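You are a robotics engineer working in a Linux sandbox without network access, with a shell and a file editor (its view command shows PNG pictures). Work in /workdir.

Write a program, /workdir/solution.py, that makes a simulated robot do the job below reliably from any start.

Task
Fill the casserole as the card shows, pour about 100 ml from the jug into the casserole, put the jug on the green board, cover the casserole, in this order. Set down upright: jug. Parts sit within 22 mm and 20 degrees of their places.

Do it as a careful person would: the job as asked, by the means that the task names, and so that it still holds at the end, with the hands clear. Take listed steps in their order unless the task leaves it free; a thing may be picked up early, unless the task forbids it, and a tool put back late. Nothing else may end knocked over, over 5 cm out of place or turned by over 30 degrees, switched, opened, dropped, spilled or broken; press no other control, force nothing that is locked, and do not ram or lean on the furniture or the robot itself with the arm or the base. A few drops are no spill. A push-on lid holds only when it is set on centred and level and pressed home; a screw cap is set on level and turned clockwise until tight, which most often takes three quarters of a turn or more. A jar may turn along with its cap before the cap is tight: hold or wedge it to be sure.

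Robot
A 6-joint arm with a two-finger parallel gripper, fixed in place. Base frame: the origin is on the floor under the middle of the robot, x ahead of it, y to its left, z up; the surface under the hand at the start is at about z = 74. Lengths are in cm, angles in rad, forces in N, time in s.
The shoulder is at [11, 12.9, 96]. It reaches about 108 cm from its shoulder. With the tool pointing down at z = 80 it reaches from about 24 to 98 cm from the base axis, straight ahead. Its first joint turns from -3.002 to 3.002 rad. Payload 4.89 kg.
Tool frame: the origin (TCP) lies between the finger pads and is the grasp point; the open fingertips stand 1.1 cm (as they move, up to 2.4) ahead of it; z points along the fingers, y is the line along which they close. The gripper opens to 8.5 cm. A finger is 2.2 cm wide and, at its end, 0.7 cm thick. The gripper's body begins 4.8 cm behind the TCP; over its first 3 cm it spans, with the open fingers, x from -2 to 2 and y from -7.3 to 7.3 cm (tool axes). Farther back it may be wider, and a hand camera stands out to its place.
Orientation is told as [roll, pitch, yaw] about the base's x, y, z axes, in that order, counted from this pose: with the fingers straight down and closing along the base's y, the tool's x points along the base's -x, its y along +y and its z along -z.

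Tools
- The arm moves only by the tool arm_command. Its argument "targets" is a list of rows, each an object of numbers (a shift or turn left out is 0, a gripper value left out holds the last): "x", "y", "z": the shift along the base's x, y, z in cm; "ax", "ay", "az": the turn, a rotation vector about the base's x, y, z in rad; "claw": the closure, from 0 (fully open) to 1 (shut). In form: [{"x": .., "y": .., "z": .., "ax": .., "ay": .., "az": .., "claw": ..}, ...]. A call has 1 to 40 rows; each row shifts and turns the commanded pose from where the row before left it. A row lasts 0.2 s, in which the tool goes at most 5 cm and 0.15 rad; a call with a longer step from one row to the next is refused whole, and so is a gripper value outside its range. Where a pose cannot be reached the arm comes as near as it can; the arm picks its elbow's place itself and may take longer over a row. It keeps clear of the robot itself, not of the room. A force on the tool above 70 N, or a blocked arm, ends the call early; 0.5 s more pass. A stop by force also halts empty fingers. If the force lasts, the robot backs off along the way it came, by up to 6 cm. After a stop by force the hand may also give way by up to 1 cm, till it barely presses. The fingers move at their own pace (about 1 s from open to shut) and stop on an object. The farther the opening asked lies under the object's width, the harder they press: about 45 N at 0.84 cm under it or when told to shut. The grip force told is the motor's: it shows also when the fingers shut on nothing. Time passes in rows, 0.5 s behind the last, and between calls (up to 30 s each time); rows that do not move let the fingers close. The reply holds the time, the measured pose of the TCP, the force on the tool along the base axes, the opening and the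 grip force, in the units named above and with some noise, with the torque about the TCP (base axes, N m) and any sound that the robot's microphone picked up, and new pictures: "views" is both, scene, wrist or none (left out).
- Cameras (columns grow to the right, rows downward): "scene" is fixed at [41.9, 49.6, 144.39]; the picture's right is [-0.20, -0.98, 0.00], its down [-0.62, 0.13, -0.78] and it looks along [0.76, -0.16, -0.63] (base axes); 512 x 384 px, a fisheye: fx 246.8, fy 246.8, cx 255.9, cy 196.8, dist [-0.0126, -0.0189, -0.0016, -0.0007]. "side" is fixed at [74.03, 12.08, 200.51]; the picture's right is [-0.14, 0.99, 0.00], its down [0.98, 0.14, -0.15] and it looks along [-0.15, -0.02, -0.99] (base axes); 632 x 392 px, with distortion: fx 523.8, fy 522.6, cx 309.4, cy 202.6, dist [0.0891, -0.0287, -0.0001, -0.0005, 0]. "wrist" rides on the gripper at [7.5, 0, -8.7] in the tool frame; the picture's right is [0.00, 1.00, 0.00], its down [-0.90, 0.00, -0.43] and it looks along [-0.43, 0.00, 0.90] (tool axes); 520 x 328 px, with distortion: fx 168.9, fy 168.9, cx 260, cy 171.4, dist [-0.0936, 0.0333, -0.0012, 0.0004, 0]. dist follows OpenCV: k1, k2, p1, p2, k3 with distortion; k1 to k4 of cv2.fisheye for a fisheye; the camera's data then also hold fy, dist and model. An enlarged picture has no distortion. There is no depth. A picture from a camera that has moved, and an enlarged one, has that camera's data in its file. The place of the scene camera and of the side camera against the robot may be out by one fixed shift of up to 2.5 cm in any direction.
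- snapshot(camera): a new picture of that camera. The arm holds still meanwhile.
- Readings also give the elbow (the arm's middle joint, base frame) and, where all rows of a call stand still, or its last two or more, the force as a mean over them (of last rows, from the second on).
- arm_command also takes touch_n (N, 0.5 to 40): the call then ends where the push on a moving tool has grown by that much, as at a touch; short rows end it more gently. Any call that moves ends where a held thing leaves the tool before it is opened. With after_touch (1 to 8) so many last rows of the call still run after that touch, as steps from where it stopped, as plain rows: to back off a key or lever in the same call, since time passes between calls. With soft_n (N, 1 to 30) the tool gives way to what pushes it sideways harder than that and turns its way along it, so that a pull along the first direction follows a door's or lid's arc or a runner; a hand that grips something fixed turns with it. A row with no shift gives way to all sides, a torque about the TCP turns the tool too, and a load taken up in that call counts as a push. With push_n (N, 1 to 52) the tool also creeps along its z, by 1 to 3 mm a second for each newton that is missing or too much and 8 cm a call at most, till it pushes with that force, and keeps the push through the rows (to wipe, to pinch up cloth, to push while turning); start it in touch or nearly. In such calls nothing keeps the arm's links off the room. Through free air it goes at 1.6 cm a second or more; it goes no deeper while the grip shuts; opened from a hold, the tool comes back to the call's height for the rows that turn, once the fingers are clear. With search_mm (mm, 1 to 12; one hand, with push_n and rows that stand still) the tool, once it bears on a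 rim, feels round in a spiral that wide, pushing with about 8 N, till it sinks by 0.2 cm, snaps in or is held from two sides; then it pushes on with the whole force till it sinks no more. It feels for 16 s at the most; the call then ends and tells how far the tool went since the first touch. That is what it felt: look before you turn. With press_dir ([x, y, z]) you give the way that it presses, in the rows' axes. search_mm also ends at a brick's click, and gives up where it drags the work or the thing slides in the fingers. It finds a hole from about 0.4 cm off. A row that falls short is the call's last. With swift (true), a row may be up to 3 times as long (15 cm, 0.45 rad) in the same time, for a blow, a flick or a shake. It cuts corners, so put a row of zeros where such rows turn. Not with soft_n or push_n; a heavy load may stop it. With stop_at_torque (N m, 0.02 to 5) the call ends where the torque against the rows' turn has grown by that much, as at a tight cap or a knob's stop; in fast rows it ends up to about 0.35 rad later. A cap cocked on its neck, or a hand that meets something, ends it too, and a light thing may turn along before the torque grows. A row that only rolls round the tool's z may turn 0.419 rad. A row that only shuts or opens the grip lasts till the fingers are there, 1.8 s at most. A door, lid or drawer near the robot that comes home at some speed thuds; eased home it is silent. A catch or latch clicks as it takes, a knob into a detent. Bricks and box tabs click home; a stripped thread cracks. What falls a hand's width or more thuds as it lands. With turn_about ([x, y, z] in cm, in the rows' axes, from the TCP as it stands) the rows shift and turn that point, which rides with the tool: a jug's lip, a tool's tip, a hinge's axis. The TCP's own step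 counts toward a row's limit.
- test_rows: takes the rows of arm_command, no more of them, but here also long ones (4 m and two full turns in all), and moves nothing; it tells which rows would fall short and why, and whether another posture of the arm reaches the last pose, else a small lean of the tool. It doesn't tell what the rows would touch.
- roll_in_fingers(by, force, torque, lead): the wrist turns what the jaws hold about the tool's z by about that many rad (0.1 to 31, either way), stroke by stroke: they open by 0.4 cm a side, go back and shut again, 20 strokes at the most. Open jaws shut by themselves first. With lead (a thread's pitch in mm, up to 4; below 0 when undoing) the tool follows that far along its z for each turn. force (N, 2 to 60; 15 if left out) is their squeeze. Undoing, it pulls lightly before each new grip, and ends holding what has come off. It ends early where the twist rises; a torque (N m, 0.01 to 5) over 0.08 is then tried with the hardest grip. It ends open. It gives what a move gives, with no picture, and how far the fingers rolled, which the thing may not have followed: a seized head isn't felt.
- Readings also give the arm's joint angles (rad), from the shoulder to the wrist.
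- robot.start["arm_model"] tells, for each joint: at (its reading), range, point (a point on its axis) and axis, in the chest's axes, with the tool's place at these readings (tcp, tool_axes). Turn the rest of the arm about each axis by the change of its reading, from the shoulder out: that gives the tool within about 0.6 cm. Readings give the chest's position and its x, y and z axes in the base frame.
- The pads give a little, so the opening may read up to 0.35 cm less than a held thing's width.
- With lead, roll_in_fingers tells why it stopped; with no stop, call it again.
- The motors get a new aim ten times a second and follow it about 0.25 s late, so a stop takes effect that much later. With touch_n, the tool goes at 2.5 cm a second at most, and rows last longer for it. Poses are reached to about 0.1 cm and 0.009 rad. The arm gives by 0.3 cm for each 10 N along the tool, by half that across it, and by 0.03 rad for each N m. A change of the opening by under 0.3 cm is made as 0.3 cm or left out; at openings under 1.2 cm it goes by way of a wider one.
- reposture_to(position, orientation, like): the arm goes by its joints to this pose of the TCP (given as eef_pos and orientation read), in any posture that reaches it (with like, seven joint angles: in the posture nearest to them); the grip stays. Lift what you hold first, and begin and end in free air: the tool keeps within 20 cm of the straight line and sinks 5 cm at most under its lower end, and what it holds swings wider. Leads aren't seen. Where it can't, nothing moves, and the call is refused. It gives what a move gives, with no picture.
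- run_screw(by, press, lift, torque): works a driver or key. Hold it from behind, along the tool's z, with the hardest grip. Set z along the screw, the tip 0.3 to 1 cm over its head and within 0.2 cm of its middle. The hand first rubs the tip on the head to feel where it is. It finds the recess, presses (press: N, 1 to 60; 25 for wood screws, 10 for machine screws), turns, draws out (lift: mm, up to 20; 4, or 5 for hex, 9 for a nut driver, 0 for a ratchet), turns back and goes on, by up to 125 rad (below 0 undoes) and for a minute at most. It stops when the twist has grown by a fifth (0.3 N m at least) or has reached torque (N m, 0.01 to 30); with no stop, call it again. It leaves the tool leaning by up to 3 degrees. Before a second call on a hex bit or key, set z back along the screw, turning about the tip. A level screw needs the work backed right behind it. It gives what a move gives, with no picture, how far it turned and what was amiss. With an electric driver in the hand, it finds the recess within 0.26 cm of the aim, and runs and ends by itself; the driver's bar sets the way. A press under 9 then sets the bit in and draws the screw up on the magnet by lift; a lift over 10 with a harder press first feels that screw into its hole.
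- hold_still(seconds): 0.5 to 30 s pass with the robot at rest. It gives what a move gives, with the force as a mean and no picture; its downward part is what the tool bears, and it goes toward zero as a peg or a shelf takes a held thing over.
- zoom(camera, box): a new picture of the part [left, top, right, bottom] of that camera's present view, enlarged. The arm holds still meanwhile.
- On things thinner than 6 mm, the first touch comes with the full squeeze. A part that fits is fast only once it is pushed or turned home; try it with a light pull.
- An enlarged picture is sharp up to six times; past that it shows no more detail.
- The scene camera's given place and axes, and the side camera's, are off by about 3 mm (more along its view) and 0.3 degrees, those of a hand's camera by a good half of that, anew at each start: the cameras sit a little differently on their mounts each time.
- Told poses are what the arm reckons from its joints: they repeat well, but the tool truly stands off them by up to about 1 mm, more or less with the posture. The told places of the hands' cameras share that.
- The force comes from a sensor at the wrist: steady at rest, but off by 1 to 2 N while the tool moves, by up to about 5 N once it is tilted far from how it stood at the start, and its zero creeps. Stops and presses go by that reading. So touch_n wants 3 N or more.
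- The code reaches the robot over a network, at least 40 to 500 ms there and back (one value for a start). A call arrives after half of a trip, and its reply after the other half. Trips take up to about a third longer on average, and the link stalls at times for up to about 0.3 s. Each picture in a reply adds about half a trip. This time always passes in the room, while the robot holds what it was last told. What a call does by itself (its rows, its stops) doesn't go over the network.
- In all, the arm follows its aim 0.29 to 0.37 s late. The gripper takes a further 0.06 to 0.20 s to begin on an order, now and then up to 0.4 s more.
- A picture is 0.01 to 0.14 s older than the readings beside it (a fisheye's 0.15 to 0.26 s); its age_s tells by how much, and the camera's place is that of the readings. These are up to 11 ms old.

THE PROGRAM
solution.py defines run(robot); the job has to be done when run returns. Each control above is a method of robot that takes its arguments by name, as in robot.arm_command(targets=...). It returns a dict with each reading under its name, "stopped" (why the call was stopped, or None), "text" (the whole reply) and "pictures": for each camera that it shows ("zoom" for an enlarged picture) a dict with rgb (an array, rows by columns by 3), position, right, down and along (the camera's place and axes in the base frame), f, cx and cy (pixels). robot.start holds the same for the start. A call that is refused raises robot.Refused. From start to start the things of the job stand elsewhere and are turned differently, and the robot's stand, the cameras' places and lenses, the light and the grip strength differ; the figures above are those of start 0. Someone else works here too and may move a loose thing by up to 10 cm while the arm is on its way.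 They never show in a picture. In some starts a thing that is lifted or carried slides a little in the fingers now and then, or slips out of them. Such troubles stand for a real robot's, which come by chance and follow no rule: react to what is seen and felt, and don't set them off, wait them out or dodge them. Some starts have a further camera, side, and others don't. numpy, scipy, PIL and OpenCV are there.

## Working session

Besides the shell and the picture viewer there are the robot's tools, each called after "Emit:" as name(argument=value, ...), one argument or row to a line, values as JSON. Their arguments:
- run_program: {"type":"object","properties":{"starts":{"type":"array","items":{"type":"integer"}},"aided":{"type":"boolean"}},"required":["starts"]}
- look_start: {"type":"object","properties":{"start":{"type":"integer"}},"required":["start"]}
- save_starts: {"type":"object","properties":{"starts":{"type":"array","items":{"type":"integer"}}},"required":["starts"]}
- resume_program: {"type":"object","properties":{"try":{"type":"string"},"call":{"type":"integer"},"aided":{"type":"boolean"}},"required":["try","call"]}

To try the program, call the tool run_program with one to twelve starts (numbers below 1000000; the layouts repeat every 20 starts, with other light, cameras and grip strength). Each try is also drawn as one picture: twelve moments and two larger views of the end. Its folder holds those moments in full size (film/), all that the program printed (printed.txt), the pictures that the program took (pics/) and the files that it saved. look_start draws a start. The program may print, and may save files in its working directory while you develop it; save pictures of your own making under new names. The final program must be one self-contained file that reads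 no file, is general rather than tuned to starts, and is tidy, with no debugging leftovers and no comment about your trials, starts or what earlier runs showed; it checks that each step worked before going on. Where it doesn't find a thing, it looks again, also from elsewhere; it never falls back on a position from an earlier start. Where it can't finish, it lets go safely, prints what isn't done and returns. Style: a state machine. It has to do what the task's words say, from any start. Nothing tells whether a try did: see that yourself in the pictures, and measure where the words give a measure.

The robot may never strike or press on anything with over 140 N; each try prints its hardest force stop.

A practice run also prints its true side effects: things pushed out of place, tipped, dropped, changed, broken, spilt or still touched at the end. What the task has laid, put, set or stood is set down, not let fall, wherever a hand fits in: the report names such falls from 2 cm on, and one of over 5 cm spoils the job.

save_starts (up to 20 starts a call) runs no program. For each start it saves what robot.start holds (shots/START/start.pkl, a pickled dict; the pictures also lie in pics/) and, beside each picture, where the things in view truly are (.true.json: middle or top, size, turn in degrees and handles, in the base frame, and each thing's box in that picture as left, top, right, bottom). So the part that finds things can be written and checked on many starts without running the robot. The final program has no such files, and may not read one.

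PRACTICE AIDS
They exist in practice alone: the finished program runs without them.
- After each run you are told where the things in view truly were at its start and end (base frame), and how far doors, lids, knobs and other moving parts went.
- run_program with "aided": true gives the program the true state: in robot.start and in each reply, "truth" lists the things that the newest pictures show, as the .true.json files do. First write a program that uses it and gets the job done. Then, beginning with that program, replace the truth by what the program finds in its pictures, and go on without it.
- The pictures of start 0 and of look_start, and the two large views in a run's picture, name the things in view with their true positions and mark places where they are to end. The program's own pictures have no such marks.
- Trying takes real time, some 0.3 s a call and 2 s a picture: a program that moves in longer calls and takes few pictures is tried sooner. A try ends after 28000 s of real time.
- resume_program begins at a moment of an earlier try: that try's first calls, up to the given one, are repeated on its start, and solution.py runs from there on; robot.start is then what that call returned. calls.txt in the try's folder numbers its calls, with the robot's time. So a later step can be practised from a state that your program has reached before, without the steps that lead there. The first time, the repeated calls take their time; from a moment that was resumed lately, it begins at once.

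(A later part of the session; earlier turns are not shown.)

```bash
cd /workdir && cat src/a_head.py && cat src/c_motion.py
```

```text
"""Fill the casserole as the card shows, pour in 100 ml, put the jug on the board and put the lid on.

A state machine that works from the hand's camera, the wrist force and the grip width.
Lengths are in cm, angles in rad, volumes in ml.
"""
import copy
import itertools
from collections import Counter, namedtuple
from operator import itemgetter

import cv2
import numpy as np
from scipy.ndimage import gaussian_filter1d
from scipy.optimize import least_squares
from scipy.spatial.transform import Rotation

# ---------------------------------------------------------------- the things and the recipe

TABLE_GUESS = 74.0
BOARD_SIZE, BOARD_TOP = (31.5, 25.0), 0.8
POT_FLOOR, POT_HEIGHT, POT_INNER, POT_OUTER, POT_HANDLE = 0.53, 8.5, 12.45, 13.0, 17.2
CARD_WIDTH, CARD_HEIGHT, CARD_LEAN = 42.0, 29.7, np.radians(30)
WALL_BEHIND_CARD, WALL_BEHIND_BOARD = 16.5, 4.0
WORKSPACE, CLUTTER_HEIGHT = 72.0, 12.0
LID_OUTER, LID_INNER, LID_RING, LID_SKIRT = 13.1, 12.0, 1.05, 0.6
KNOB_RADIUS, KNOB_UNDER, KNOB_TOP = 2.0, 4.5, 5.7
JUG_OUTER, JUG_BORE, JUG_FLOOR, JUG_HEIGHT, JUG_SPOUT, JUG_HANDLE = 2.75, 2.43, 0.5, 9.0, 3.5, 5.35
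POUR_ML, POUR_LAG, MOST_TILT = 100.0, 5.0, np.radians(92)
JUG_GRIP = 5.6
RELEASE, IN_PLACE = 0.6, 1.6

# A colour against the table's grey: hue and its spread (degrees), least chroma, range of chroma times brightness.
Colour = namedtuple('Colour', 'hue spread chroma vivid', defaults=((-1, 9),))
GREEN, WARM = Colour(-139, 17, .24), Colour(-58, 40, .13)
ORANGE = Colour(-39, 17, .52, (.22, 9))

# half: half length and width; profile: (height, scale) of its sections; square: their superellipse power;
# tips: the fingertips' height over its foot when it is taken; squeeze: how far under its width the grip is set.
Kind = namedtuple('Kind', 'name half profile square colour tips squeeze oriented')
BEEF = Kind('beef joint', (5.0, 2.5), ((0, .9), (.9, 1), (2.8, 1), (3.8, .86)),
            3.6, Colour(-27, 21, .15, (.02, .4)), 1.2, .6, True)
CHUNK = Kind('carrot chunk', (1.46, 1.46), ((0, .99), (1.4, 1), (2.65, .94), (2.8, .85)),
             2, ORANGE, .5, .4, False)
POTATO = Kind('potato half', (1.92, 1.62), ((0, .96), (.7, 1), (1.3, .94), (1.85, .78), (2.25, .52), (2.5, .2)),
              2.25, Colour(-79, 9, .42, (.1, 9)), .25, .49, True)
SHALLOT = Kind('shallot', (1.53, 1.53), ((0, .62), (.3, .84), (.8, .98), (1.4, 1), (2, .87), (2.5, .7), (3.2, .2)),
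               2, Colour(26, 25, .28, (.02, 9)), .5, .43, False)
ROUND = Kind('carrot round', (1.83, 1.83), ((0, .99), (.6, 1), (1.2, .98)),
             2, ORANGE, .25, .42, False)
HERB = Kind('herb bundle', (3.2, .85), ((0, .9), (.9, 1)),
            3, Colour(-93, 18, .22, (.01, .55)), .25, .15, True)
KINDS = (BEEF, CHUNK, POTATO, SHALLOT, ROUND, HERB)
TUMBLERS = (CHUNK, POTATO, SHALLOT, ROUND)

# A place in the casserole as the card's plan has it: x to the right handle, y towards the card.
Place = namedtuple('Place', 'kind x y rise yaw')


def ring(kind, degrees):
    angle = np.radians(degrees)
    return Place(kind, 8.9 * np.cos(angle), 8.9 * np.sin(angle), 0.0, angle)


RECIPE = ([Place(BEEF, 0.0, y, 0.0, 0.0) for y in (3.3, -3.3)]
          + [ring(CHUNK, degrees) for degrees in (120, 150, 180, 210, 240)]
          + [ring(POTATO, degrees) for degrees in (60, 30, 0, -30, -60)]
          + [ring(SHALLOT, degrees) for degrees in (90, 270)]
          + [Place(ROUND, 2.2, 3.15, 3.8, 0.0), Place(ROUND, -2.3, -3.15, 3.8, np.radians(40)),
             Place(HERB, 1.9, -3.15, 3.8, np.radians(40))])

# A thing as it was seen: where it stands, the height of its foot, its turn and how well it was seen (0 to 1).
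Spot = namedtuple('Spot', 'xy z yaw quality')
# A piece that has tipped over has its top tilted towards its yaw; the tilt is None until it has been examined.
Piece = namedtuple('Piece', 'kind xy z yaw quality tilt', defaults=(0.0,))
# The TCP's place and the hand's heading; with the fingers down, pitch tips them forward and roll to the left.
Pose = namedtuple('Pose', 'xyz yaw pitch roll', defaults=(0.0, 0.0))


class Unfinished(Exception):
    """A step cannot be completed."""


class Disturbed(Exception):
    """A step did not go as planned; the job takes stock and tries again."""


# ---------------------------------------------------------------- geometry

UP = np.array([0.0, 0.0, 1.0])
FINGERS_DOWN = np.diag([-1.0, 1.0, -1.0])


def turn(vector):
    return Rotation.from_rotvec(vector).as_matrix()


def heading(angle):
    return np.array([np.cos(angle), np.sin(angle), 0.0])


def bearing(vector):
    return float(np.arctan2(vector[1], vector[0]))


def wrap(angle, period=2 * np.pi):
    return (angle + period / 2) % period - period / 2


def at(xy, z):
    return np.array([xy[0], xy[1], z], float)


def distance(a, b):
    return float(np.hypot(a[0] - b[0], a[1] - b[1]))


def tool_axes(pose):
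    return Rotation.from_euler('ZXY', [pose.yaw, pose.roll, -pose.pitch]).as_matrix() @ FINGERS_DOWN


def shifted(pose, shift):
    return pose._replace(xyz=pose.xyz + shift)


def backed_off(pose, length):
    return shifted(pose, -length * tool_axes(pose)[:, 2])


def between(first, last, part):
    return Pose(*[a + (b - a) * part for a, b in zip(first, last)])


def similar(first, last):
    return np.linalg.norm(first.xyz - last.xyz) < 4 and np.abs(wrap(np.subtract(first[1:], last[1:]))).max() < 0.25


def circle(xy, z, radius, count=48):
    angle = np.linspace(0, 2 * np.pi, count, endpoint=False)
    return np.c_[xy[0] + radius * np.cos(angle), xy[1] + radius * np.sin(angle), np.full(count, z)]


def name_of(place):
    return f'the {place.kind.name} for place {RECIPE.index(place) + 1}'


def height(kind):
    return kind.profile[-1][0]


def alike(*kinds):
    """The kinds that have the colour of one of these."""
    return [other for other in KINDS if any(other.colour == kind.colour for kind in kinds)]


def piece_points(kind, xy, z, yaw, size=1.0):
    """Points on the surface of a piece that stands upright."""
    unit = circle((0, 0), 0, 1, 32)[:, :2]
    section = np.sign(unit) * np.abs(unit) ** (2 / kind.square) * kind.half
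    points = np.vstack([np.c_[section * scale, np.full(len(section), rise)] for rise, scale in kind.profile])
    return size * points @ turn(yaw * UP).T + at(xy, z)


def block_gap(points, xy, low, high, half, yaw=0.0, corner=None):
    """How far points lie outside an upright block with rounded corners; below zero within it."""
    corner = half[1] if corner is None else corner
    flat = np.abs((points[..., :2] - xy) @ turn(yaw * UP)[:2, :2]) - np.array(half) + corner
    aside = np.linalg.norm(np.maximum(flat, 0), axis=-1) + np.minimum(flat.max(-1), 0) - corner
    return corner_gap(aside, np.maximum(low - points[..., 2], points[..., 2] - high))


def corner_gap(aside, above):
    return np.hypot(np.maximum(aside, 0), np.maximum(above, 0)) + np.minimum(np.maximum(aside, above), 0)


def piece_gap(piece, points):
    kind = piece.kind
    return block_gap(points, piece.xy, piece.z, piece.z + height(kind), kind.half, piece.yaw, min(kind.half[1], 1.9))


def board_gap(board, points):
    """How far points lie beside the board; below zero over it."""
    return block_gap(points, board.xy, -np.inf, np.inf, np.array(BOARD_SIZE) / 2, board.yaw, 0)


def card_corners(xy, z, yaw):
    """The card's corners, from the middle of its lower edge and the direction in which it is read."""
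    across = heading(yaw + np.pi / 2) * CARD_WIDTH / 2
    rise = CARD_HEIGHT * (heading(yaw) * np.sin(CARD_LEAN) + UP * np.cos(CARD_LEAN))
    return at(xy, z) + np.array([across, -across, rise - across, rise + across])


def fingertip(width):
    """How far the fingertips stand ahead of the TCP; they swing forward as they close."""
    return 1.1 + 0.925 * (np.sqrt(5.715 ** 2 - (width / 2 - 0.49) ** 2) - 4.304)


def finger_balls(width):
    """One finger as balls (x, y, z, radius) in the tool frame."""
    half, tip = width / 2, fingertip(width)
    pad = [(x, half + .35, tip - back, .35) for x in (-.75, 0, .75) for back in (.35, 1.2, 2.2, 3.3)]
    links = [(0, half + .7, tip - 1.9, .55), (0, half + .9, tip - 3.4, .7), (0, 4.6 + .15 * width, -8.2, 1.1)]
    for x in (-.7, .7):
        links += [(x, half + .9, tip - 4.6, .8), (x, half + 2.3, tip - 5.2, .8), (x, half + 2.5, tip - 7, .8)]
    return np.array(pad + links)


def hand_balls(width):
    """The whole hand with its camera and the wrist as balls in the tool frame."""
    finger = finger_balls(width)
    body = [(0, 0, -9.8, 3.8), (0, 0, -13, 4), (0, 0, -18, 4.6), (0, 0, -24, 5.5), (7.8, 0, -9.6, 2.5)]
    return np.vstack([finger, finger * [1, -1, 1, 1], body])


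def jug_holds(tilt):
    """How much stays in the jug at a tilt."""
    across = np.linspace(-1, 1, 201)
    depths = np.maximum(JUG_HEIGHT - JUG_FLOOR - (across + 1) * JUG_BORE * np.tan(min(tilt, 1.57)), 0)
    return np.pi * JUG_BORE ** 2 * np.average(depths, weights=np.sqrt(1 - across ** 2))


def tilt_for(ml):
    """The tilt at which so much stays in the jug."""
    tilts = np.linspace(np.pi / 2, 0, 181)
    return MOST_TILT if ml < 1 else float(np.interp(ml, [jug_holds(tilt) for tilt in tilts], tilts))


# ---------------------------------------------------------------- the arm

MOST_SLEW = 1.9


class Arm:
    """The robot's controls in terms of poses and openings, with the latest readings."""

    def __init__(self, robot):
        self.robot = robot
        self.note(robot.start)
        self.opening = self.asked = self.width
        self.lens = robot.start['pictures']['wrist']
        self.mount = self.axes.T @ np.column_stack([self.lens['position'] - self.pose.xyz, self.lens['right'],
                                                    self.lens['down'], self.lens['along']])
        self.grey, self.trim = neutral_grey(self.lens['rgb']), np.zeros(3)
        model = robot.start['arm_model']
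        points, axes = np.array(model['point']), np.array(model['axis'])
        self.link = abs((points[6] - points[5]) @ axes[5])
        centre = points[5] + axes[5] * ((points[6] - points[5]) @ axes[5])
        self.base = points[0] + robot.start['chest position']
        self.length = np.linalg.norm(model['tcp'] - centre)
        self.offset = (centre - points[0]) @ axes[1]
        self.stretch = sum(np.linalg.norm(np.cross(points[b] - points[a], axes[1])) for a, b in ((1, 3), (3, 4)))
        self.twist_limit = model['range'][6][1] - 0.08
        self.missed = []

    def note(self, reply):
        self.axes = Rotation.from_euler('xyz', reply['orientation']).as_matrix() @ FINGERS_DOWN
        yaw, roll, pitch = Rotation.from_matrix(self.axes @ FINGERS_DOWN).as_euler('ZXY')
        wound = reply['joint angles'][0] - reply['joint angles'][-1]
        self.pose = Pose(np.array(reply['eef_pos'], float), wound + wrap(yaw - wound), -pitch, roll)
        self.width, self.squeeze = reply['grip_width'], reply['gripper_force']
        self.force = np.array(reply['ft_force'], float)
        return reply['stopped']

    def azimuth(self, xy):
        return bearing(at(xy, 0) - self.base)

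    def wrist(self, pose):
        """The wrist's three corners at a pose, and whether the arm gets there with some room to spare."""
        axes = tool_axes(pose)
        centre = pose.xyz - self.length * axes[:, 2]
        radius = max(distance(centre, self.base), self.offset)
        slew = self.azimuth(centre) - np.arcsin(self.offset / radius)
        side = heading(slew + np.pi / 2)
        link = np.cross(axes[:, 2], side)
        bend = np.linalg.norm(link)
        corner = centre - self.link * link / max(bend, 1e-6)
        forearm = corner - self.offset * side
        twist = np.arctan2(-link @ axes[:, 1], -link @ axes[:, 0])
        twist = pose.yaw - slew + wrap(twist - pose.yaw + slew)
        reached = (15 < np.linalg.norm(forearm - self.base) < self.stretch - 0.7 and bend > 0.45 and abs(slew) < MOST_SLEW
                   and np.linalg.norm(forearm - self.base + 10 * UP) > 22 and abs(twist) < self.twist_limit)
        return np.array([centre, corner, forearm]), reached

    def reaches(self, *poses):
        return all(self.wrist(pose)[1] and not any(similar(pose, other) for other in self.missed) for pose in poses)

    def balls(self, pose, width, load=()):
        """The hand, the wrist and a load (balls in the tool frame) as balls in the room."""
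        own = np.vstack([hand_balls(width), *load])
        return np.vstack([np.c_[own[:, :3] @ tool_axes(pose).T + pose.xyz, own[:, 3]],
                          np.c_[self.wrist(pose)[0], [6.0, 7.0, 7.5]]])

    def follow(self, poses, width=None, rest=1, **options):
        """Go through poses that lie a row apart. Tells why the arm stopped early, if it did."""
        rows, xyz, axes = [], self.pose.xyz, self.axes
        for pose in poses:
            step = np.r_[pose.xyz - xyz, Rotation.from_matrix(tool_axes(pose) @ axes.T).as_rotvec()]
            rows.append(dict(zip(('x', 'y', 'z', 'ax', 'ay', 'az'), map(float, step))))
            xyz, axes = pose.xyz, tool_axes(pose)
        if width is not None:
            rows[0].update(self.claw(width))
        rows += [{'x': 0.0}] * rest
        for first in range(0, len(rows), 40):
            stopped = self.note(self.robot.arm_command(targets=rows[first:first + 40], **options))
            if stopped:
                return stopped
        return None

    def move(self, *poses, step=4.5, width=None, gently=False):
        """Go through free air along straight lines."""
        stopped = self.follow(path([self.pose, *poses], step, gently), width)
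        if stopped:
            raise Disturbed(f'the arm was stopped ({stopped})')
        if np.linalg.norm(self.pose.xyz - poses[-1].xyz) > 1.5 or not similar(self.pose, poses[-1]):
            self.missed.append(poses[-1])
            raise Disturbed('the arm did not get there')

    def feel(self, pose, step=0.2, force=3.0):
        """Go slowly towards a pose. Tells whether something was touched on the way."""
        return bool(self.follow(path([self.pose, pose], step), rest=0, touch_n=force))

    def claw(self, width):
        self.asked = float(np.clip(width, 0, self.opening))
        return {'claw': 1 - self.asked / self.opening}

    def grip(self, width):
        self.note(self.robot.arm_command(targets=[self.claw(width), {'x': 0.0}]))

    def press(self, force, **options):
        """Bear down on what is touched."""
        self.note(self.robot.arm_command(targets=[{'x': 0.0}] * 5, push_n=force, press_dir=[0, 0, -1], **options))

    def holds(self):
        return self.squeeze > 8 or self.squeeze > 2 and self.width > self.asked + 0.05

    def view(self, picture):
        picture = dict(picture, position=picture['position'] + self.axes @ self.trim)
        return View(picture, self.grey, self.pose.xyz, self.axes, self.width)

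    def overview(self):
        return self.view(self.robot.snapshot(camera='wrist')['pictures']['wrist'])

    def look(self, points):
        """An enlarged view of the part of the room that the points span."""
        place, right, down, along = (self.axes @ self.mount).T
        camera = dict(self.lens, position=self.pose.xyz + place, right=right, down=down, along=along)
        spots, size = pixels(camera, points), np.array(self.lens['rgb'].shape[1::-1])
        low, high = np.clip(spots.min(0), 0, size), np.clip(spots.max(0), 0, size)
        if (high - low).min() < 10:
            return self.overview()
        half = np.maximum((high - low) / 2, size / 12)
        middle = np.clip((low + high) / 2, half, size - half)
        box = [float(edge) for edge in np.r_[middle - half, middle + half]]
        return self.view(self.robot.zoom(camera='wrist', box=box)['pictures']['zoom'])

    def overhead(self, xy, z, back=0.0, pitch=0.0, yaw=None):
        """The pose with the camera at height z, a little back from a place and no farther out than the arm reaches."""
        outward = self.azimuth(xy)
        pose = Pose(at(xy, z), outward if yaw is None else yaw, pitch)
        pose = shifted(pose, -back * heading(pose.yaw) - tool_axes(pose) @ self.mount[:, 0])
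        for _ in range(40):
            if self.reaches(pose) or distance(pose.xyz, self.base) < 50:
                break
            pose = shifted(pose, -heading(outward))
        return pose


def path(poses, step, gently=False):
    """Straight lines through poses, cut into rows; gently starts and ends each line slowly."""
    rows = []
    for first, last in zip(poses, poses[1:]):
        angle = np.linalg.norm([abs(last.yaw - first.yaw) + abs(last.roll - first.roll) / 2, last.pitch - first.pitch,
                                last.roll - first.roll])
        count = max(np.linalg.norm(last.xyz - first.xyz) / step, angle / min(0.135, 0.06 * step), 1e-3)
        count = int(np.ceil(1.6 * count + 2 * min(count, 1) if gently else count))
        parts = np.arange(1, count + 1) / count
        rows += [between(first, last, part) for part in ((1 - np.cos(np.pi * parts)) / 2 if gently else parts)]
    return rows


# ---------------------------------------------------------------- the room

class Room:
    """Where the things were last seen, and how much room they leave."""

    def __init__(self):
        self.table = TABLE_GUESS
        self.pot = self.card = self.board = self.jug = self.lid = None
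        self.loose, self.filled = [], []
        self.clutter = None

    def from_pot(self, right, ahead):
        """The place so far to the casserole's right and towards the card."""
        return self.pot.xy + (turn(self.pot.yaw * UP) @ [right, ahead, 0])[:2]

    def goal(self, place):
        """A place of the recipe as the piece that is to stand there."""
        xy = self.from_pot(place.x, place.y)
        return Piece(place.kind, xy, self.table + POT_FLOOR + place.rise, self.pot.yaw + place.yaw, 1.0)

    def without(self, piece):
        """The room as it would be with a loose piece gone."""
        room = copy.copy(self)
        room.loose = [other for other in self.loose if other is not piece]
        return room

    def in_pot(self, xy):
        return distance(xy, self.pot.xy) < POT_INNER

    def astray(self, piece):
        """Whether it cannot be told how a loose piece lies: in the casserole, or where examining it has failed."""
        return piece.kind in TUMBLERS and (self.in_pot(piece.xy) or not piece.quality)

    def vacate_near(self, xy):
        """Count the nearest piece on the casserole's floor as loose again. Tells whether there was one nearby."""
        near = [place for place in self.filled
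                if place.kind in TUMBLERS and not place.rise and distance(self.goal(place).xy, xy) < 5.5]
        for place in sorted(near, key=lambda place: distance(self.goal(place).xy, xy))[:1]:
            self.filled.remove(place)
            self.loose.append(self.goal(place))
        return bool(near)

    def overhang(self, piece):
        """The shift that brings a piece out from under a handle of the casserole."""
        points = piece_points(piece.kind, piece.xy - self.pot.xy, 0, piece.yaw)
        right, ahead, _ = (points @ turn(self.pot.yaw * UP)).T
        depth = np.max(POT_HANDLE + 1 - np.abs(right), where=np.abs(ahead) < 5.5, initial=0)
        return depth * (not self.in_pot(piece.xy)) * np.sign(right.mean()) * heading(self.pot.yaw)

    def on_board(self, xy):
        return bool(self.board) and board_gap(self.board, at(xy, 0)) < 0

    def uncharted(self, xy):
        """Whether the hand would have to leave the workspace for a place, with no knowledge yet of what stands there."""
        return self.clutter is None and distance(xy, self.pot.xy) > WORKSPACE - 12 and not self.on_board(xy)

    def on_card(self, xy):
        ahead, aside, _ = at(xy - self.card.xy, 0) @ turn(self.card.yaw * UP)
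        return ahead > 0 and abs(aside) < CARD_WIDTH / 2

    def wall_slant(self):
        """How far the wall behind the card must run askew to it in order to pass behind the board."""
        if not self.board:
            return 0.0
        corners = np.array([(x, y, 0) for x in (-0.5, 0.5) for y in (-0.5, 0.5)]) * np.r_[BOARD_SIZE, 0]
        corners = corners @ turn(self.board.yaw * UP).T + at(self.board.xy - self.card.xy, 0)
        ahead, aside, _ = max(corners @ turn(self.card.yaw * UP), key=itemgetter(0))
        return float(np.clip(max(ahead + WALL_BEHIND_BOARD - WALL_BEHIND_CARD, 0) / aside, -0.15, 0.15))

    def free_spots(self, piece):
        """The roomiest places on the board for a piece, as (room, xy)."""
        board, spots = self.board, []
        reach = np.array(BOARD_SIZE) / 2 - piece.kind.half[0] - 1.5
        for x, y in itertools.product(np.linspace(-reach[0], reach[0], 7), np.linspace(-reach[1], reach[1], 6)):
            xy = board.xy + (turn(board.yaw * UP) @ [x, y, 0])[:2]
            gaps = [piece_gap(other, at(xy, board.z + 0.5)) for other in self.loose if other is not piece]
            spots.append((min(gaps, default=99) - piece.kind.half[0], xy))
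        return sorted(spots, key=lambda spot: 0.02 * np.hypot(*spot[1]) - min(spot[0], 6))[:14]

    def ground(self, kind, xy):
        """The height at which a piece would stand at a place."""
        if not self.in_pot(xy):
            return self.table + BOARD_TOP * self.on_board(xy)
        joints = [self.goal(place) for place in self.filled if place.kind is BEEF and kind is not BEEF]
        return self.table + POT_FLOOR + height(BEEF) * any(piece_gap(joint, at(xy, joint.z + 2)) < 0 for joint in joints)

    def gap(self, balls, without=None, pieces=True):
        """The least distance between balls and the things, leaving out the one that is being handled."""
        points, table, pot = balls[:, :3], self.table, self.pot
        gaps = [points[:, 2] - table + 1.0]
        if pot:
            radius, rise = np.linalg.norm(points[:, :2] - pot.xy, axis=1), points[:, 2] - table
            rim = radius + np.clip(1 - rise / POT_HEIGHT, 0, 1)
            handles = block_gap(points, pot.xy, table + 6.4, table + 8, (POT_HANDLE, 4.4), pot.yaw or 0.0, 1)
            if self.in_pot(np.median(points, 0)):
                gaps.append(corner_gap(POT_INNER - rim, rise - POT_HEIGHT))
            else:
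                gaps += [corner_gap(rim - POT_OUTER, rise - POT_HEIGHT), handles]
            if self.clutter is None:
                gaps.append(corner_gap(WORKSPACE - radius, rise - POT_HEIGHT))
        gaps += [block_gap(points, xy, table, table + CLUTTER_HEIGHT, (size, size)) for xy, size in self.clutter or ()]
        if self.card:
            ahead, aside, rise = ((points - at(self.card.xy, table)) @ turn(self.card.yaw * UP)).T
            face = rise * np.sin(CARD_LEAN) - ahead * np.cos(CARD_LEAN)
            gaps += [corner_gap(np.abs(aside) - CARD_WIDTH / 2, np.maximum(face, rise - CARD_HEIGHT)) - 0.7,
                     WALL_BEHIND_CARD + self.wall_slant() * aside - ahead]
        if self.jug and without is not self.jug:
            gaps.append(block_gap(points, self.jug.xy, table, self.jug.z + JUG_HEIGHT, (JUG_HANDLE, JUG_HANDLE)))
        if self.lid and without is not self.lid:
            gaps += [block_gap(points, self.lid.xy, self.lid.z, self.lid.z + top, (radius, radius))
                     for radius, top in ((LID_OUTER, 1.5), (9, 3.0), (KNOB_RADIUS, KNOB_TOP))]
        if pieces:
            placed = [self.goal(place) for place in self.filled]
            gaps += [piece_gap(piece, points) for piece in self.loose + placed if piece is not without]
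        return float((np.min(gaps, 0) - balls[:, 3]).min())
```

```bash
cd /workdir && sed -n 1,360p src/e_job.py
```

```text
# ---------------------------------------------------------------- the job

class Job:
    """The state machine: each state does one step, checks it and returns the next state."""

    def __init__(self, robot):
        self.arm, self.room = Arm(robot), Room()
        self.tries, self.failed = Counter(), []
        self.held = self.taken = self.move = None
        self.first_ml, self.levels = None, []
        self.sag = self.tilt = 0.0
        self.surveyed = self.counted = self.inspected = self.poured = self.jug_put = self.covered = False

    def attempt(self, what, most):
        self.tries[what] += 1
        if self.tries[what] > most:
            raise Unfinished(f'could not {what}')
        return self.tries[what]

    def missing(self):
        return [place for place in RECIPE if place not in self.room.filled]

    def decide(self):
        if self.held == 'jug':
            return self.put_jug if self.poured else self.gauge_wine
        if self.held == 'lid':
            return self.cover
        if self.held:
            return self.set_aside if self.move.put else self.place_piece
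        if not self.surveyed:
            return self.find_casserole
        if any(self.room.uncharted(piece.xy) for piece in self.room.loose):
            return self.survey_beyond
        if any(piece.tilt is None for piece in self.room.loose):
            return self.examine_piece
        if self.missing():
            return self.choose_piece if self.counted else self.count_pieces
        if not self.inspected:
            return self.inspect_filling
        if not self.jug_put:
            return self.take_jug
        if not self.covered:
            return self.take_lid
        return self.finish

    # ------------------------------------------------------------ moving about

    def aloft(self, pose):
        """A pose raised so that the hand and what it holds clear everything but the card."""
        hang = {'jug': JUG_GRIP + self.sag + 2.2, 'lid': KNOB_TOP + 3.5}.get(self.held, 5.5)
        return pose._replace(xyz=at(pose.xyz, max(pose.xyz[2], self.room.table + POT_HEIGHT + hang)))

    def load(self):
        """What is held, as balls in the tool frame."""
        if not self.held:
            return ()
        axes = tool_axes(self.taken)
        if self.held == 'jug':
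            return [np.r_[(2.8 - JUG_GRIP - self.sag) * UP @ axes, 3.0]]
        if self.held == 'lid':
            return [np.r_[point @ axes, 1.5] for point in circle((0, 0), -KNOB_UNDER, LID_OUTER - 1.3, 24)]
        length, radius = self.held.half
        return [[side * (length - radius), 0, 3.3 - radius, radius] for side in (1, -1)]

    def clear(self, pose):
        """Whether the hand can stand in a pose with room to spare."""
        arm = self.arm
        return arm.reaches(pose) and self.room.gap(arm.balls(pose, arm.opening, self.load())) > 1.5

    def travel(self, goal, width=None):
        """Rise if need be, go across by a way that clears the things, and come down on a pose."""
        arm, room = self.arm, self.room
        first, last = self.aloft(arm.pose), self.aloft(goal)
        middle = between(first, last, 0.5)
        inward = 0.3 * UP - heading(arm.azimuth(middle.xyz))
        ways = [[first, last]] + [[first, shifted(middle, pull * inward), last] for pull in (6, 12, 20)]
        ways += [[first, shifted(middle, 8 * UP)._replace(pitch=middle.pitch if self.held in ('jug', 'lid') else 0.0), last]]

        def flaws(way):
            poses = [first] + path(way, 4.5)
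            gaps = [room.gap(arm.balls(pose, max(arm.width, width or 0), self.load())) for pose in poses]
            return max(min(1.2, gaps[0], gaps[-1]) - 0.1 - min(gaps), 0), not arm.reaches(*poses[1:-1])

        way = ways[0] if not any(flaws(ways[0])) else min(ways, key=flaws)
        way = [pose for pose, before in zip(way, [arm.pose] + way) if np.linalg.norm(pose.xyz - before.xyz) > 0.2]
        careful = self.held in ('jug', 'lid')
        arm.move(*way, goal, step=3.5 if careful else 4.5, width=width, gently=careful)

    def look_from(self, xy, rise, back, pitch=0.0, yaw=None):
        """Bring the camera over a place, or as near as there is room, the fingers wide open if they are empty."""
        arm, room = self.arm, self.room
        poses = [arm.overhead(xy, room.table + rise, back + more, pitch, yaw) for more in (0, 4, 8, 12, 16)]
        self.travel(next(filter(self.clear, poses), poses[0]), None if self.held else arm.opening)

    def lookouts(self, *shifts):
        """Views of the table from high over the casserole, shifted to its right and towards the card."""
        for right, ahead in shifts:
            self.look_from(self.room.from_pot(right, ahead), 50, 8)
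            yield self.arm.overview()

    def keep_hold(self):
        if not self.arm.holds():
            raise Disturbed('what was held has left the fingers')

    # ------------------------------------------------------------ finding the way about

    def find_casserole(self):
        arm, room = self.arm, self.room
        self.attempt('find the casserole', 6)
        here = Pose(at(arm.pose.xyz, max(arm.pose.xyz[2], room.table + 34)), arm.pose.yaw)
        poses = [here] + [here._replace(yaw=arm.azimuth(here.xyz) + side, pitch=0.3) for side in (0.9, 0, -0.9)]
        poses += [Pose(at(arm.base + 52 * heading(yaw), room.table + 44), yaw, 0.2) for yaw in (-0.3, -0.9, 0.2)]
        for pose in filter(self.clear, poses):
            self.travel(pose)
            for xy in spot_pot(arm.overview(), room.table):
                pot = fit_pot(arm.look(circle(xy, room.table + 6, 20)), xy, room.table, 2.5, 1.0)
                if pot.quality > 0.7 and self.measure_casserole(pot.xy):
                    return self.decide if self.surveyed else self.find_card
        return self.find_casserole

    def measure_casserole(self, xy):
        """Take the casserole's place and turn from above. Tells whether it was there."""
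        arm, room = self.arm, self.room
        for aside in (0, 0.6):
            self.look_from(xy, 40, 8, yaw=arm.azimuth(xy) + aside)
            view = arm.look(circle(xy, room.table + 4, 24))
            pot = fit_pot(view, xy, room.table, 2.5, 0.0 if self.surveyed else 2.0)
            if pot.quality > 0.7 and pot.yaw is not None:
                right = (room.card.yaw if room.card else arm.azimuth(pot.xy)) - np.pi / 2
                room.pot = pot._replace(yaw=right + wrap(pot.yaw - right, np.pi))
                arm.grey = table_grey(view, pot, arm.grey)
                return True
        return False

    def find_card(self):
        room = self.room
        for back, aside in ((10, 0), (16, 0.3), (6, -0.3)):
            self.look_from(room.pot.xy, 40, back, 0.3, room.pot.yaw + np.pi / 2 + aside)
            card = find_card(self.arm.overview(), room.pot)
            if card and card.quality > 0.6:
                room.card = card
                return self.feel_floor
        return self.find_casserole

    def feel_floor(self):
        """Take the table's height from a touch on the floor of the empty casserole."""
        arm, room = self.arm, self.room
        expected = Pose(at(room.pot.xy, room.pot.z + POT_FLOOR + fingertip(2.0)), arm.pose.yaw)
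        self.travel(self.aloft(expected), 2.0)
        if not self.casserole_in_place():
            return self.find_casserole
        arm.move(shifted(expected, 2.0 * UP), step=3.5)
        touched = arm.feel(shifted(expected, -2 * UP))
        table = arm.pose.xyz[2] - fingertip(arm.width) - POT_FLOOR
        if not touched or abs(table - room.pot.z) > 1.8:
            raise Disturbed('the floor of the casserole is not where it was seen')
        room.table, room.pot = table, room.pot._replace(z=table)
        return self.calibrate

    def calibrate(self):
        """Take the camera's offset on its mount from two views of the rim, with the hand turned either way."""
        arm, room = self.arm, self.room
        rows, seen = [], []
        for aside in (-1.5, 1.5):
            self.look_from(room.pot.xy, 32, 0, yaw=arm.azimuth(room.pot.xy) + aside)
            pot = fit_pot(arm.look(circle(room.pot.xy, room.table + POT_HEIGHT, 16)), room.pot.xy, room.table, 1.2, 1.0)
            if pot.quality < 0.7:
                return self.find_casserole
            rows.append(np.c_[np.eye(3)[:, :2], arm.axes])
            seen.append(at(pot.xy, pot.z - room.table))
        solved = np.linalg.lstsq(np.vstack(rows), np.concatenate(seen), rcond=None)[0]
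        arm.trim -= np.clip(solved[2:], -0.6, 0.6)
        room.pot, self.surveyed = room.pot._replace(xy=solved[:2]), True
        return self.decide

    def casserole_in_place(self):
        pot = track_pot(self.arm.overview(), self.room.pot)
        return bool(pot) and distance(pot.xy, self.room.pot.xy) < 1.0

    def survey_board(self):
        """Take the board's place from above. Gives the view."""
        arm, room = self.arm, self.room
        searched = (find_board(view, room.table) for view in self.lookouts((0, 0), (25, -8), (45, -15), (-20, -10)))
        for board in itertools.chain([room.board], searched):
            for back in (10, 4):
                if board:
                    self.look_from(board.xy, 42, back, -0.05)
                    view = arm.look(circle(board.xy, room.table + 2, 25))
                    board = find_board(view, room.table)
                if board and board.quality > 0.8:
                    room.board = board
                    return view
        raise Unfinished('could not find the board')

    def survey_beyond(self):
        """Find out what stands beyond the workspace, before the hand goes there for a piece."""
        room = self.room
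        room.clutter = find_clutter(next(self.lookouts((WORKSPACE + 5, 8))), room.pot, room.board)
        return self.decide

    # ------------------------------------------------------------ keeping track of the pieces

    def note_pieces(self, view, xy, half, kinds=KINDS, most=None):
        """Renew the list of loose pieces for a round part of the room; those that are new there may have tipped over."""
        room, inside = self.room, self.room.in_pot(xy)
        goals = [room.goal(place) for place in room.filled]
        known = [piece for piece in room.loose
                 if distance(piece.xy, xy) < half and room.in_pot(piece.xy) == inside and piece.kind in kinds]
        seen = [piece for piece in find_pieces(view, xy, half, room.ground, kinds)
                if room.in_pot(piece.xy) == inside and not room.on_card(piece.xy)
                and all(distance(piece.xy, goal.xy) > 2 for goal in goals if goal.kind in alike(piece.kind))]
        room.loose = [piece for piece in room.loose if not any(piece is old for old in known)]
        for piece in seen[:most]:
            old = next((old for old in known if old.kind in alike(piece.kind) and distance(old.xy, piece.xy) < 0.7), None)
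            if self.move and piece.kind in TUMBLERS and not inside:
                piece = old or piece._replace(tilt=None)
            room.loose.append(piece)

    def lacking(self):
        """The kinds of which fewer are known to lie about than are still needed."""
        spare = Counter(piece.kind.colour for piece in self.room.loose)
        spare.subtract(place.kind.colour for place in self.missing())
        return [kind for kind in KINDS if spare[kind.colour] < 0]

    def count_pieces(self):
        """Look for the pieces on the board and, if some are lacking, round where the hand was and in the casserole."""
        arm, room = self.arm, self.room
        last = arm.pose.xyz[:2]
        self.note_pieces(self.survey_board(), room.board.xy, 26)
        if self.move and self.lacking() and not room.in_pot(last):
            self.look_from(last, 42, 6, -0.05)
            self.note_pieces(arm.look(circle(last, room.table + 2, 24)), last, 22, self.lacking())
        if self.move and (self.lacking() or self.tries[f'place {name_of(self.missing()[0])}']):
            self.look_into_casserole()
        self.counted = True
        return self.decide

    def search_piece(self):
        """Look for the next piece again, each time from somewhere else, and farther afield."""
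        arm, room, place = self.arm, self.room, self.missing()[0]
        again, step = divmod(self.attempt(f'find {name_of(place)}', 14) - 1, 7)
        kinds = alike(place.kind)
        if step == 0:
            self.look_from(room.board.xy, 32, 6, -0.05, arm.azimuth(room.board.xy) + (0.7 if again else -0.7))
            self.note_pieces(arm.look(circle(room.board.xy, room.table + 2, 24)), room.board.xy, 26, kinds)
            doubted = [kind for kind in kinds if kind is not place.kind]
            room.loose = [piece._replace(tilt=None) if piece.kind in doubted else piece for piece in room.loose]
        elif step == 1:
            self.look_into_casserole()
        elif step == 2:
            foot = room.from_pot(POT_HANDLE, 0)
            self.look_from(room.from_pot(32, 0), 24, 8 * again)
            self.note_pieces(arm.look(circle(foot, room.table + 2, 14)), foot, 13, kinds)
        else:
            view = next(self.lookouts([(22, -18), (62, -10), (0, -25), (-22, -10)][step - 3]))
            self.note_pieces(view, view.eye[:2] + 8 * heading(arm.pose.yaw)[:2], 30, kinds, most=3)
        return self.decide

    def examine_piece(self):
        """Find out from three sides how a piece lies that may have tipped over."""
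        arm, room = self.arm, self.room
        self.attempt('tell how the pieces lie', 60)
        piece = next(piece for piece in room.loose if piece.tilt is None)
        yaw, views = arm.azimuth(piece.xy), []
        for sides in ([1.2, 0.8, 0.3], [], [-1.2, -0.8, -0.3]):
            places = [piece.xy - 20 * heading(yaw + side)[:2] for side in sides]
            places += [piece.xy - back * heading(yaw)[:2] for back in (0, 6, 12, 18)]
            poses = [arm.overhead(xy, room.table + 24, yaw=yaw) for xy in places]
            self.travel(next(filter(self.clear, poses), poses[-1]), arm.opening)
            views.append(arm.look(circle(piece.xy, piece.z + 1.4, 4.5)))
        room.loose = [other for other in room.without(piece).loose if distance(other.xy, piece.xy) > 1.5]
        seen = fit_tumbled(views, piece)
        if not seen:
            sightings = (find_pieces(views[k], piece.xy, 1.5, room.ground, alike(piece.kind)) for k in (1, 0, 2))
            seen = next((found[0]._replace(quality=0.0) for found in sightings if found), None)
        if seen and all(distance(seen.xy, other.xy) > 1.5 for other in room.loose if other.tilt is not None):
            room.loose.append(seen)
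        return self.decide

    def in_place(self, view, place):
        goal = self.room.goal(place)
        seen = find_pieces(view, goal.xy, 3, lambda kind, xy: goal.z, alike(place.kind))
        return any(distance(piece.xy, goal.xy) < IN_PLACE and not piece.tilt for piece in seen)

    def look_into_casserole(self):
        """Strike off the places that are not filled as they should be, and note the pieces that lie astray."""
        arm, room = self.arm, self.room
        topped = any(place.rise for place in room.filled)
        doubted = [place for place in room.filled if place.kind is not BEEF or not topped]
        for back, aside in ((6, 0.7), (6, -0.7), (1, 0)):
            self.look_from(room.pot.xy, 31, back, -0.15, arm.azimuth(room.pot.xy) + aside)
            view = arm.look(circle(room.pot.xy, room.table + 6, 15))
            pot = track_pot(view, room.pot)
            if not pot or distance(pot.xy, room.pot.xy) > 1.0:
                self.measure_casserole((pot or room.pot).xy)
                raise Disturbed('the casserole has moved')
            doubted = [place for place in doubted if not self.in_place(view, place)]
            if not doubted and not self.lacking():
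                return
        room.filled = [place for place in room.filled if place not in doubted]
        room.loose = [piece for piece in room.loose if not room.in_pot(piece.xy)]
        self.note_pieces(view, room.pot.xy, POT_INNER, self.lacking())

    # ------------------------------------------------------------ filling

    def choose_piece(self):
        """Pick the next move: a stray in the casserole first, else the farthest piece that suits the next place."""
        arm, room, place = self.arm, self.room, self.missing()[0]
        wanted = ([piece for piece in room.loose if room.in_pot(piece.xy)]
                  or [piece for piece in room.loose if piece.kind is place.kind]
                  or [piece for piece in room.loose if piece.kind in alike(place.kind) and room.astray(piece)])
        moves = [plan_direct(arm, room, piece, room.goal(place), self.failed)
                 for piece in wanted if piece.kind is place.kind and not piece.tilt and not room.astray(piece)]
        moves = [move for move in moves if move]
        easy = [move for move in moves if move.cost < 1.3 + 2 * abs(move.take.pitch) + 3 * abs(move.take.roll)]
        best = cheapest((move.cost - 0.05 * distance(move.piece.xy, arm.base) - 2 * move.piece.quality, move)
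                        for move in easy)
        move = best[1] if best else cheapest(moves + [plan_detour(arm, room, piece, self.failed) for piece in wanted])
        if not move:
            room.loose = [piece for piece in room.loose if not any(piece is other for other in wanted)]
            return self.search_piece
        if room.astray(move.piece) and move.cost > HEMMED_IN and room.vacate_near(move.piece.xy):
            return self.choose_piece
        self.move = move
        return self.take_piece

    def sight_piece(self, piece):
        """The piece of that colour which is seen nearest to where a piece was, or None."""
        view = self.arm.look(circle(piece.xy, piece.z + 1, piece.kind.half[0] + 5))
        seen = find_pieces(view, piece.xy, 3, lambda kind, xy: piece.z, alike(piece.kind))
        return min(seen, key=lambda other: distance(other.xy, piece.xy), default=None)

    def take_piece(self):
        arm, room, place, move = self.arm, self.room, self.missing()[0], self.move
        self.attempt(f'take {name_of(place)}', 14)
        self.tries[f'find {name_of(place)}'] = 0
        piece, kind = move.piece, move.piece.kind
        self.travel(self.aloft(backed_off(move.take, move.slant)), move.gape)
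        room.loose = room.without(piece).loose
        if not (piece.tilt or room.astray(piece) or move.slant):
            seen = self.sight_piece(piece)
            if not seen or distance(seen.xy, piece.xy) > 1.2:
                raise Disturbed(f'the {kind.name} is no longer where it was')
            if seen.tilt:
                room.loose.append(seen)
                return self.decide
            piece = piece._replace(xy=seen.xy, yaw=seen.yaw)
            if move.put:
                move = move._replace(take=shifted(move.take, at(piece.xy - move.piece.xy, 0)))
            else:
                move = plan_direct(arm, room, piece, room.goal(place), self.failed) or move
        self.move, self.taken = move._replace(piece=piece), move.take
        self.failed.append((piece.xy, move.take.yaw))
        entry = backed_off(move.take, move.slant)
        self.travel(entry if move.slant else self.aloft(entry), move.gape)
        if arm.feel(move.take, step=0.5, force=4) and arm.pose.xyz[2] > move.take.xyz[2] + 0.9:
            raise Disturbed(f'the fingers met something over the {kind.name}')
        if kind not in TUMBLERS:
```

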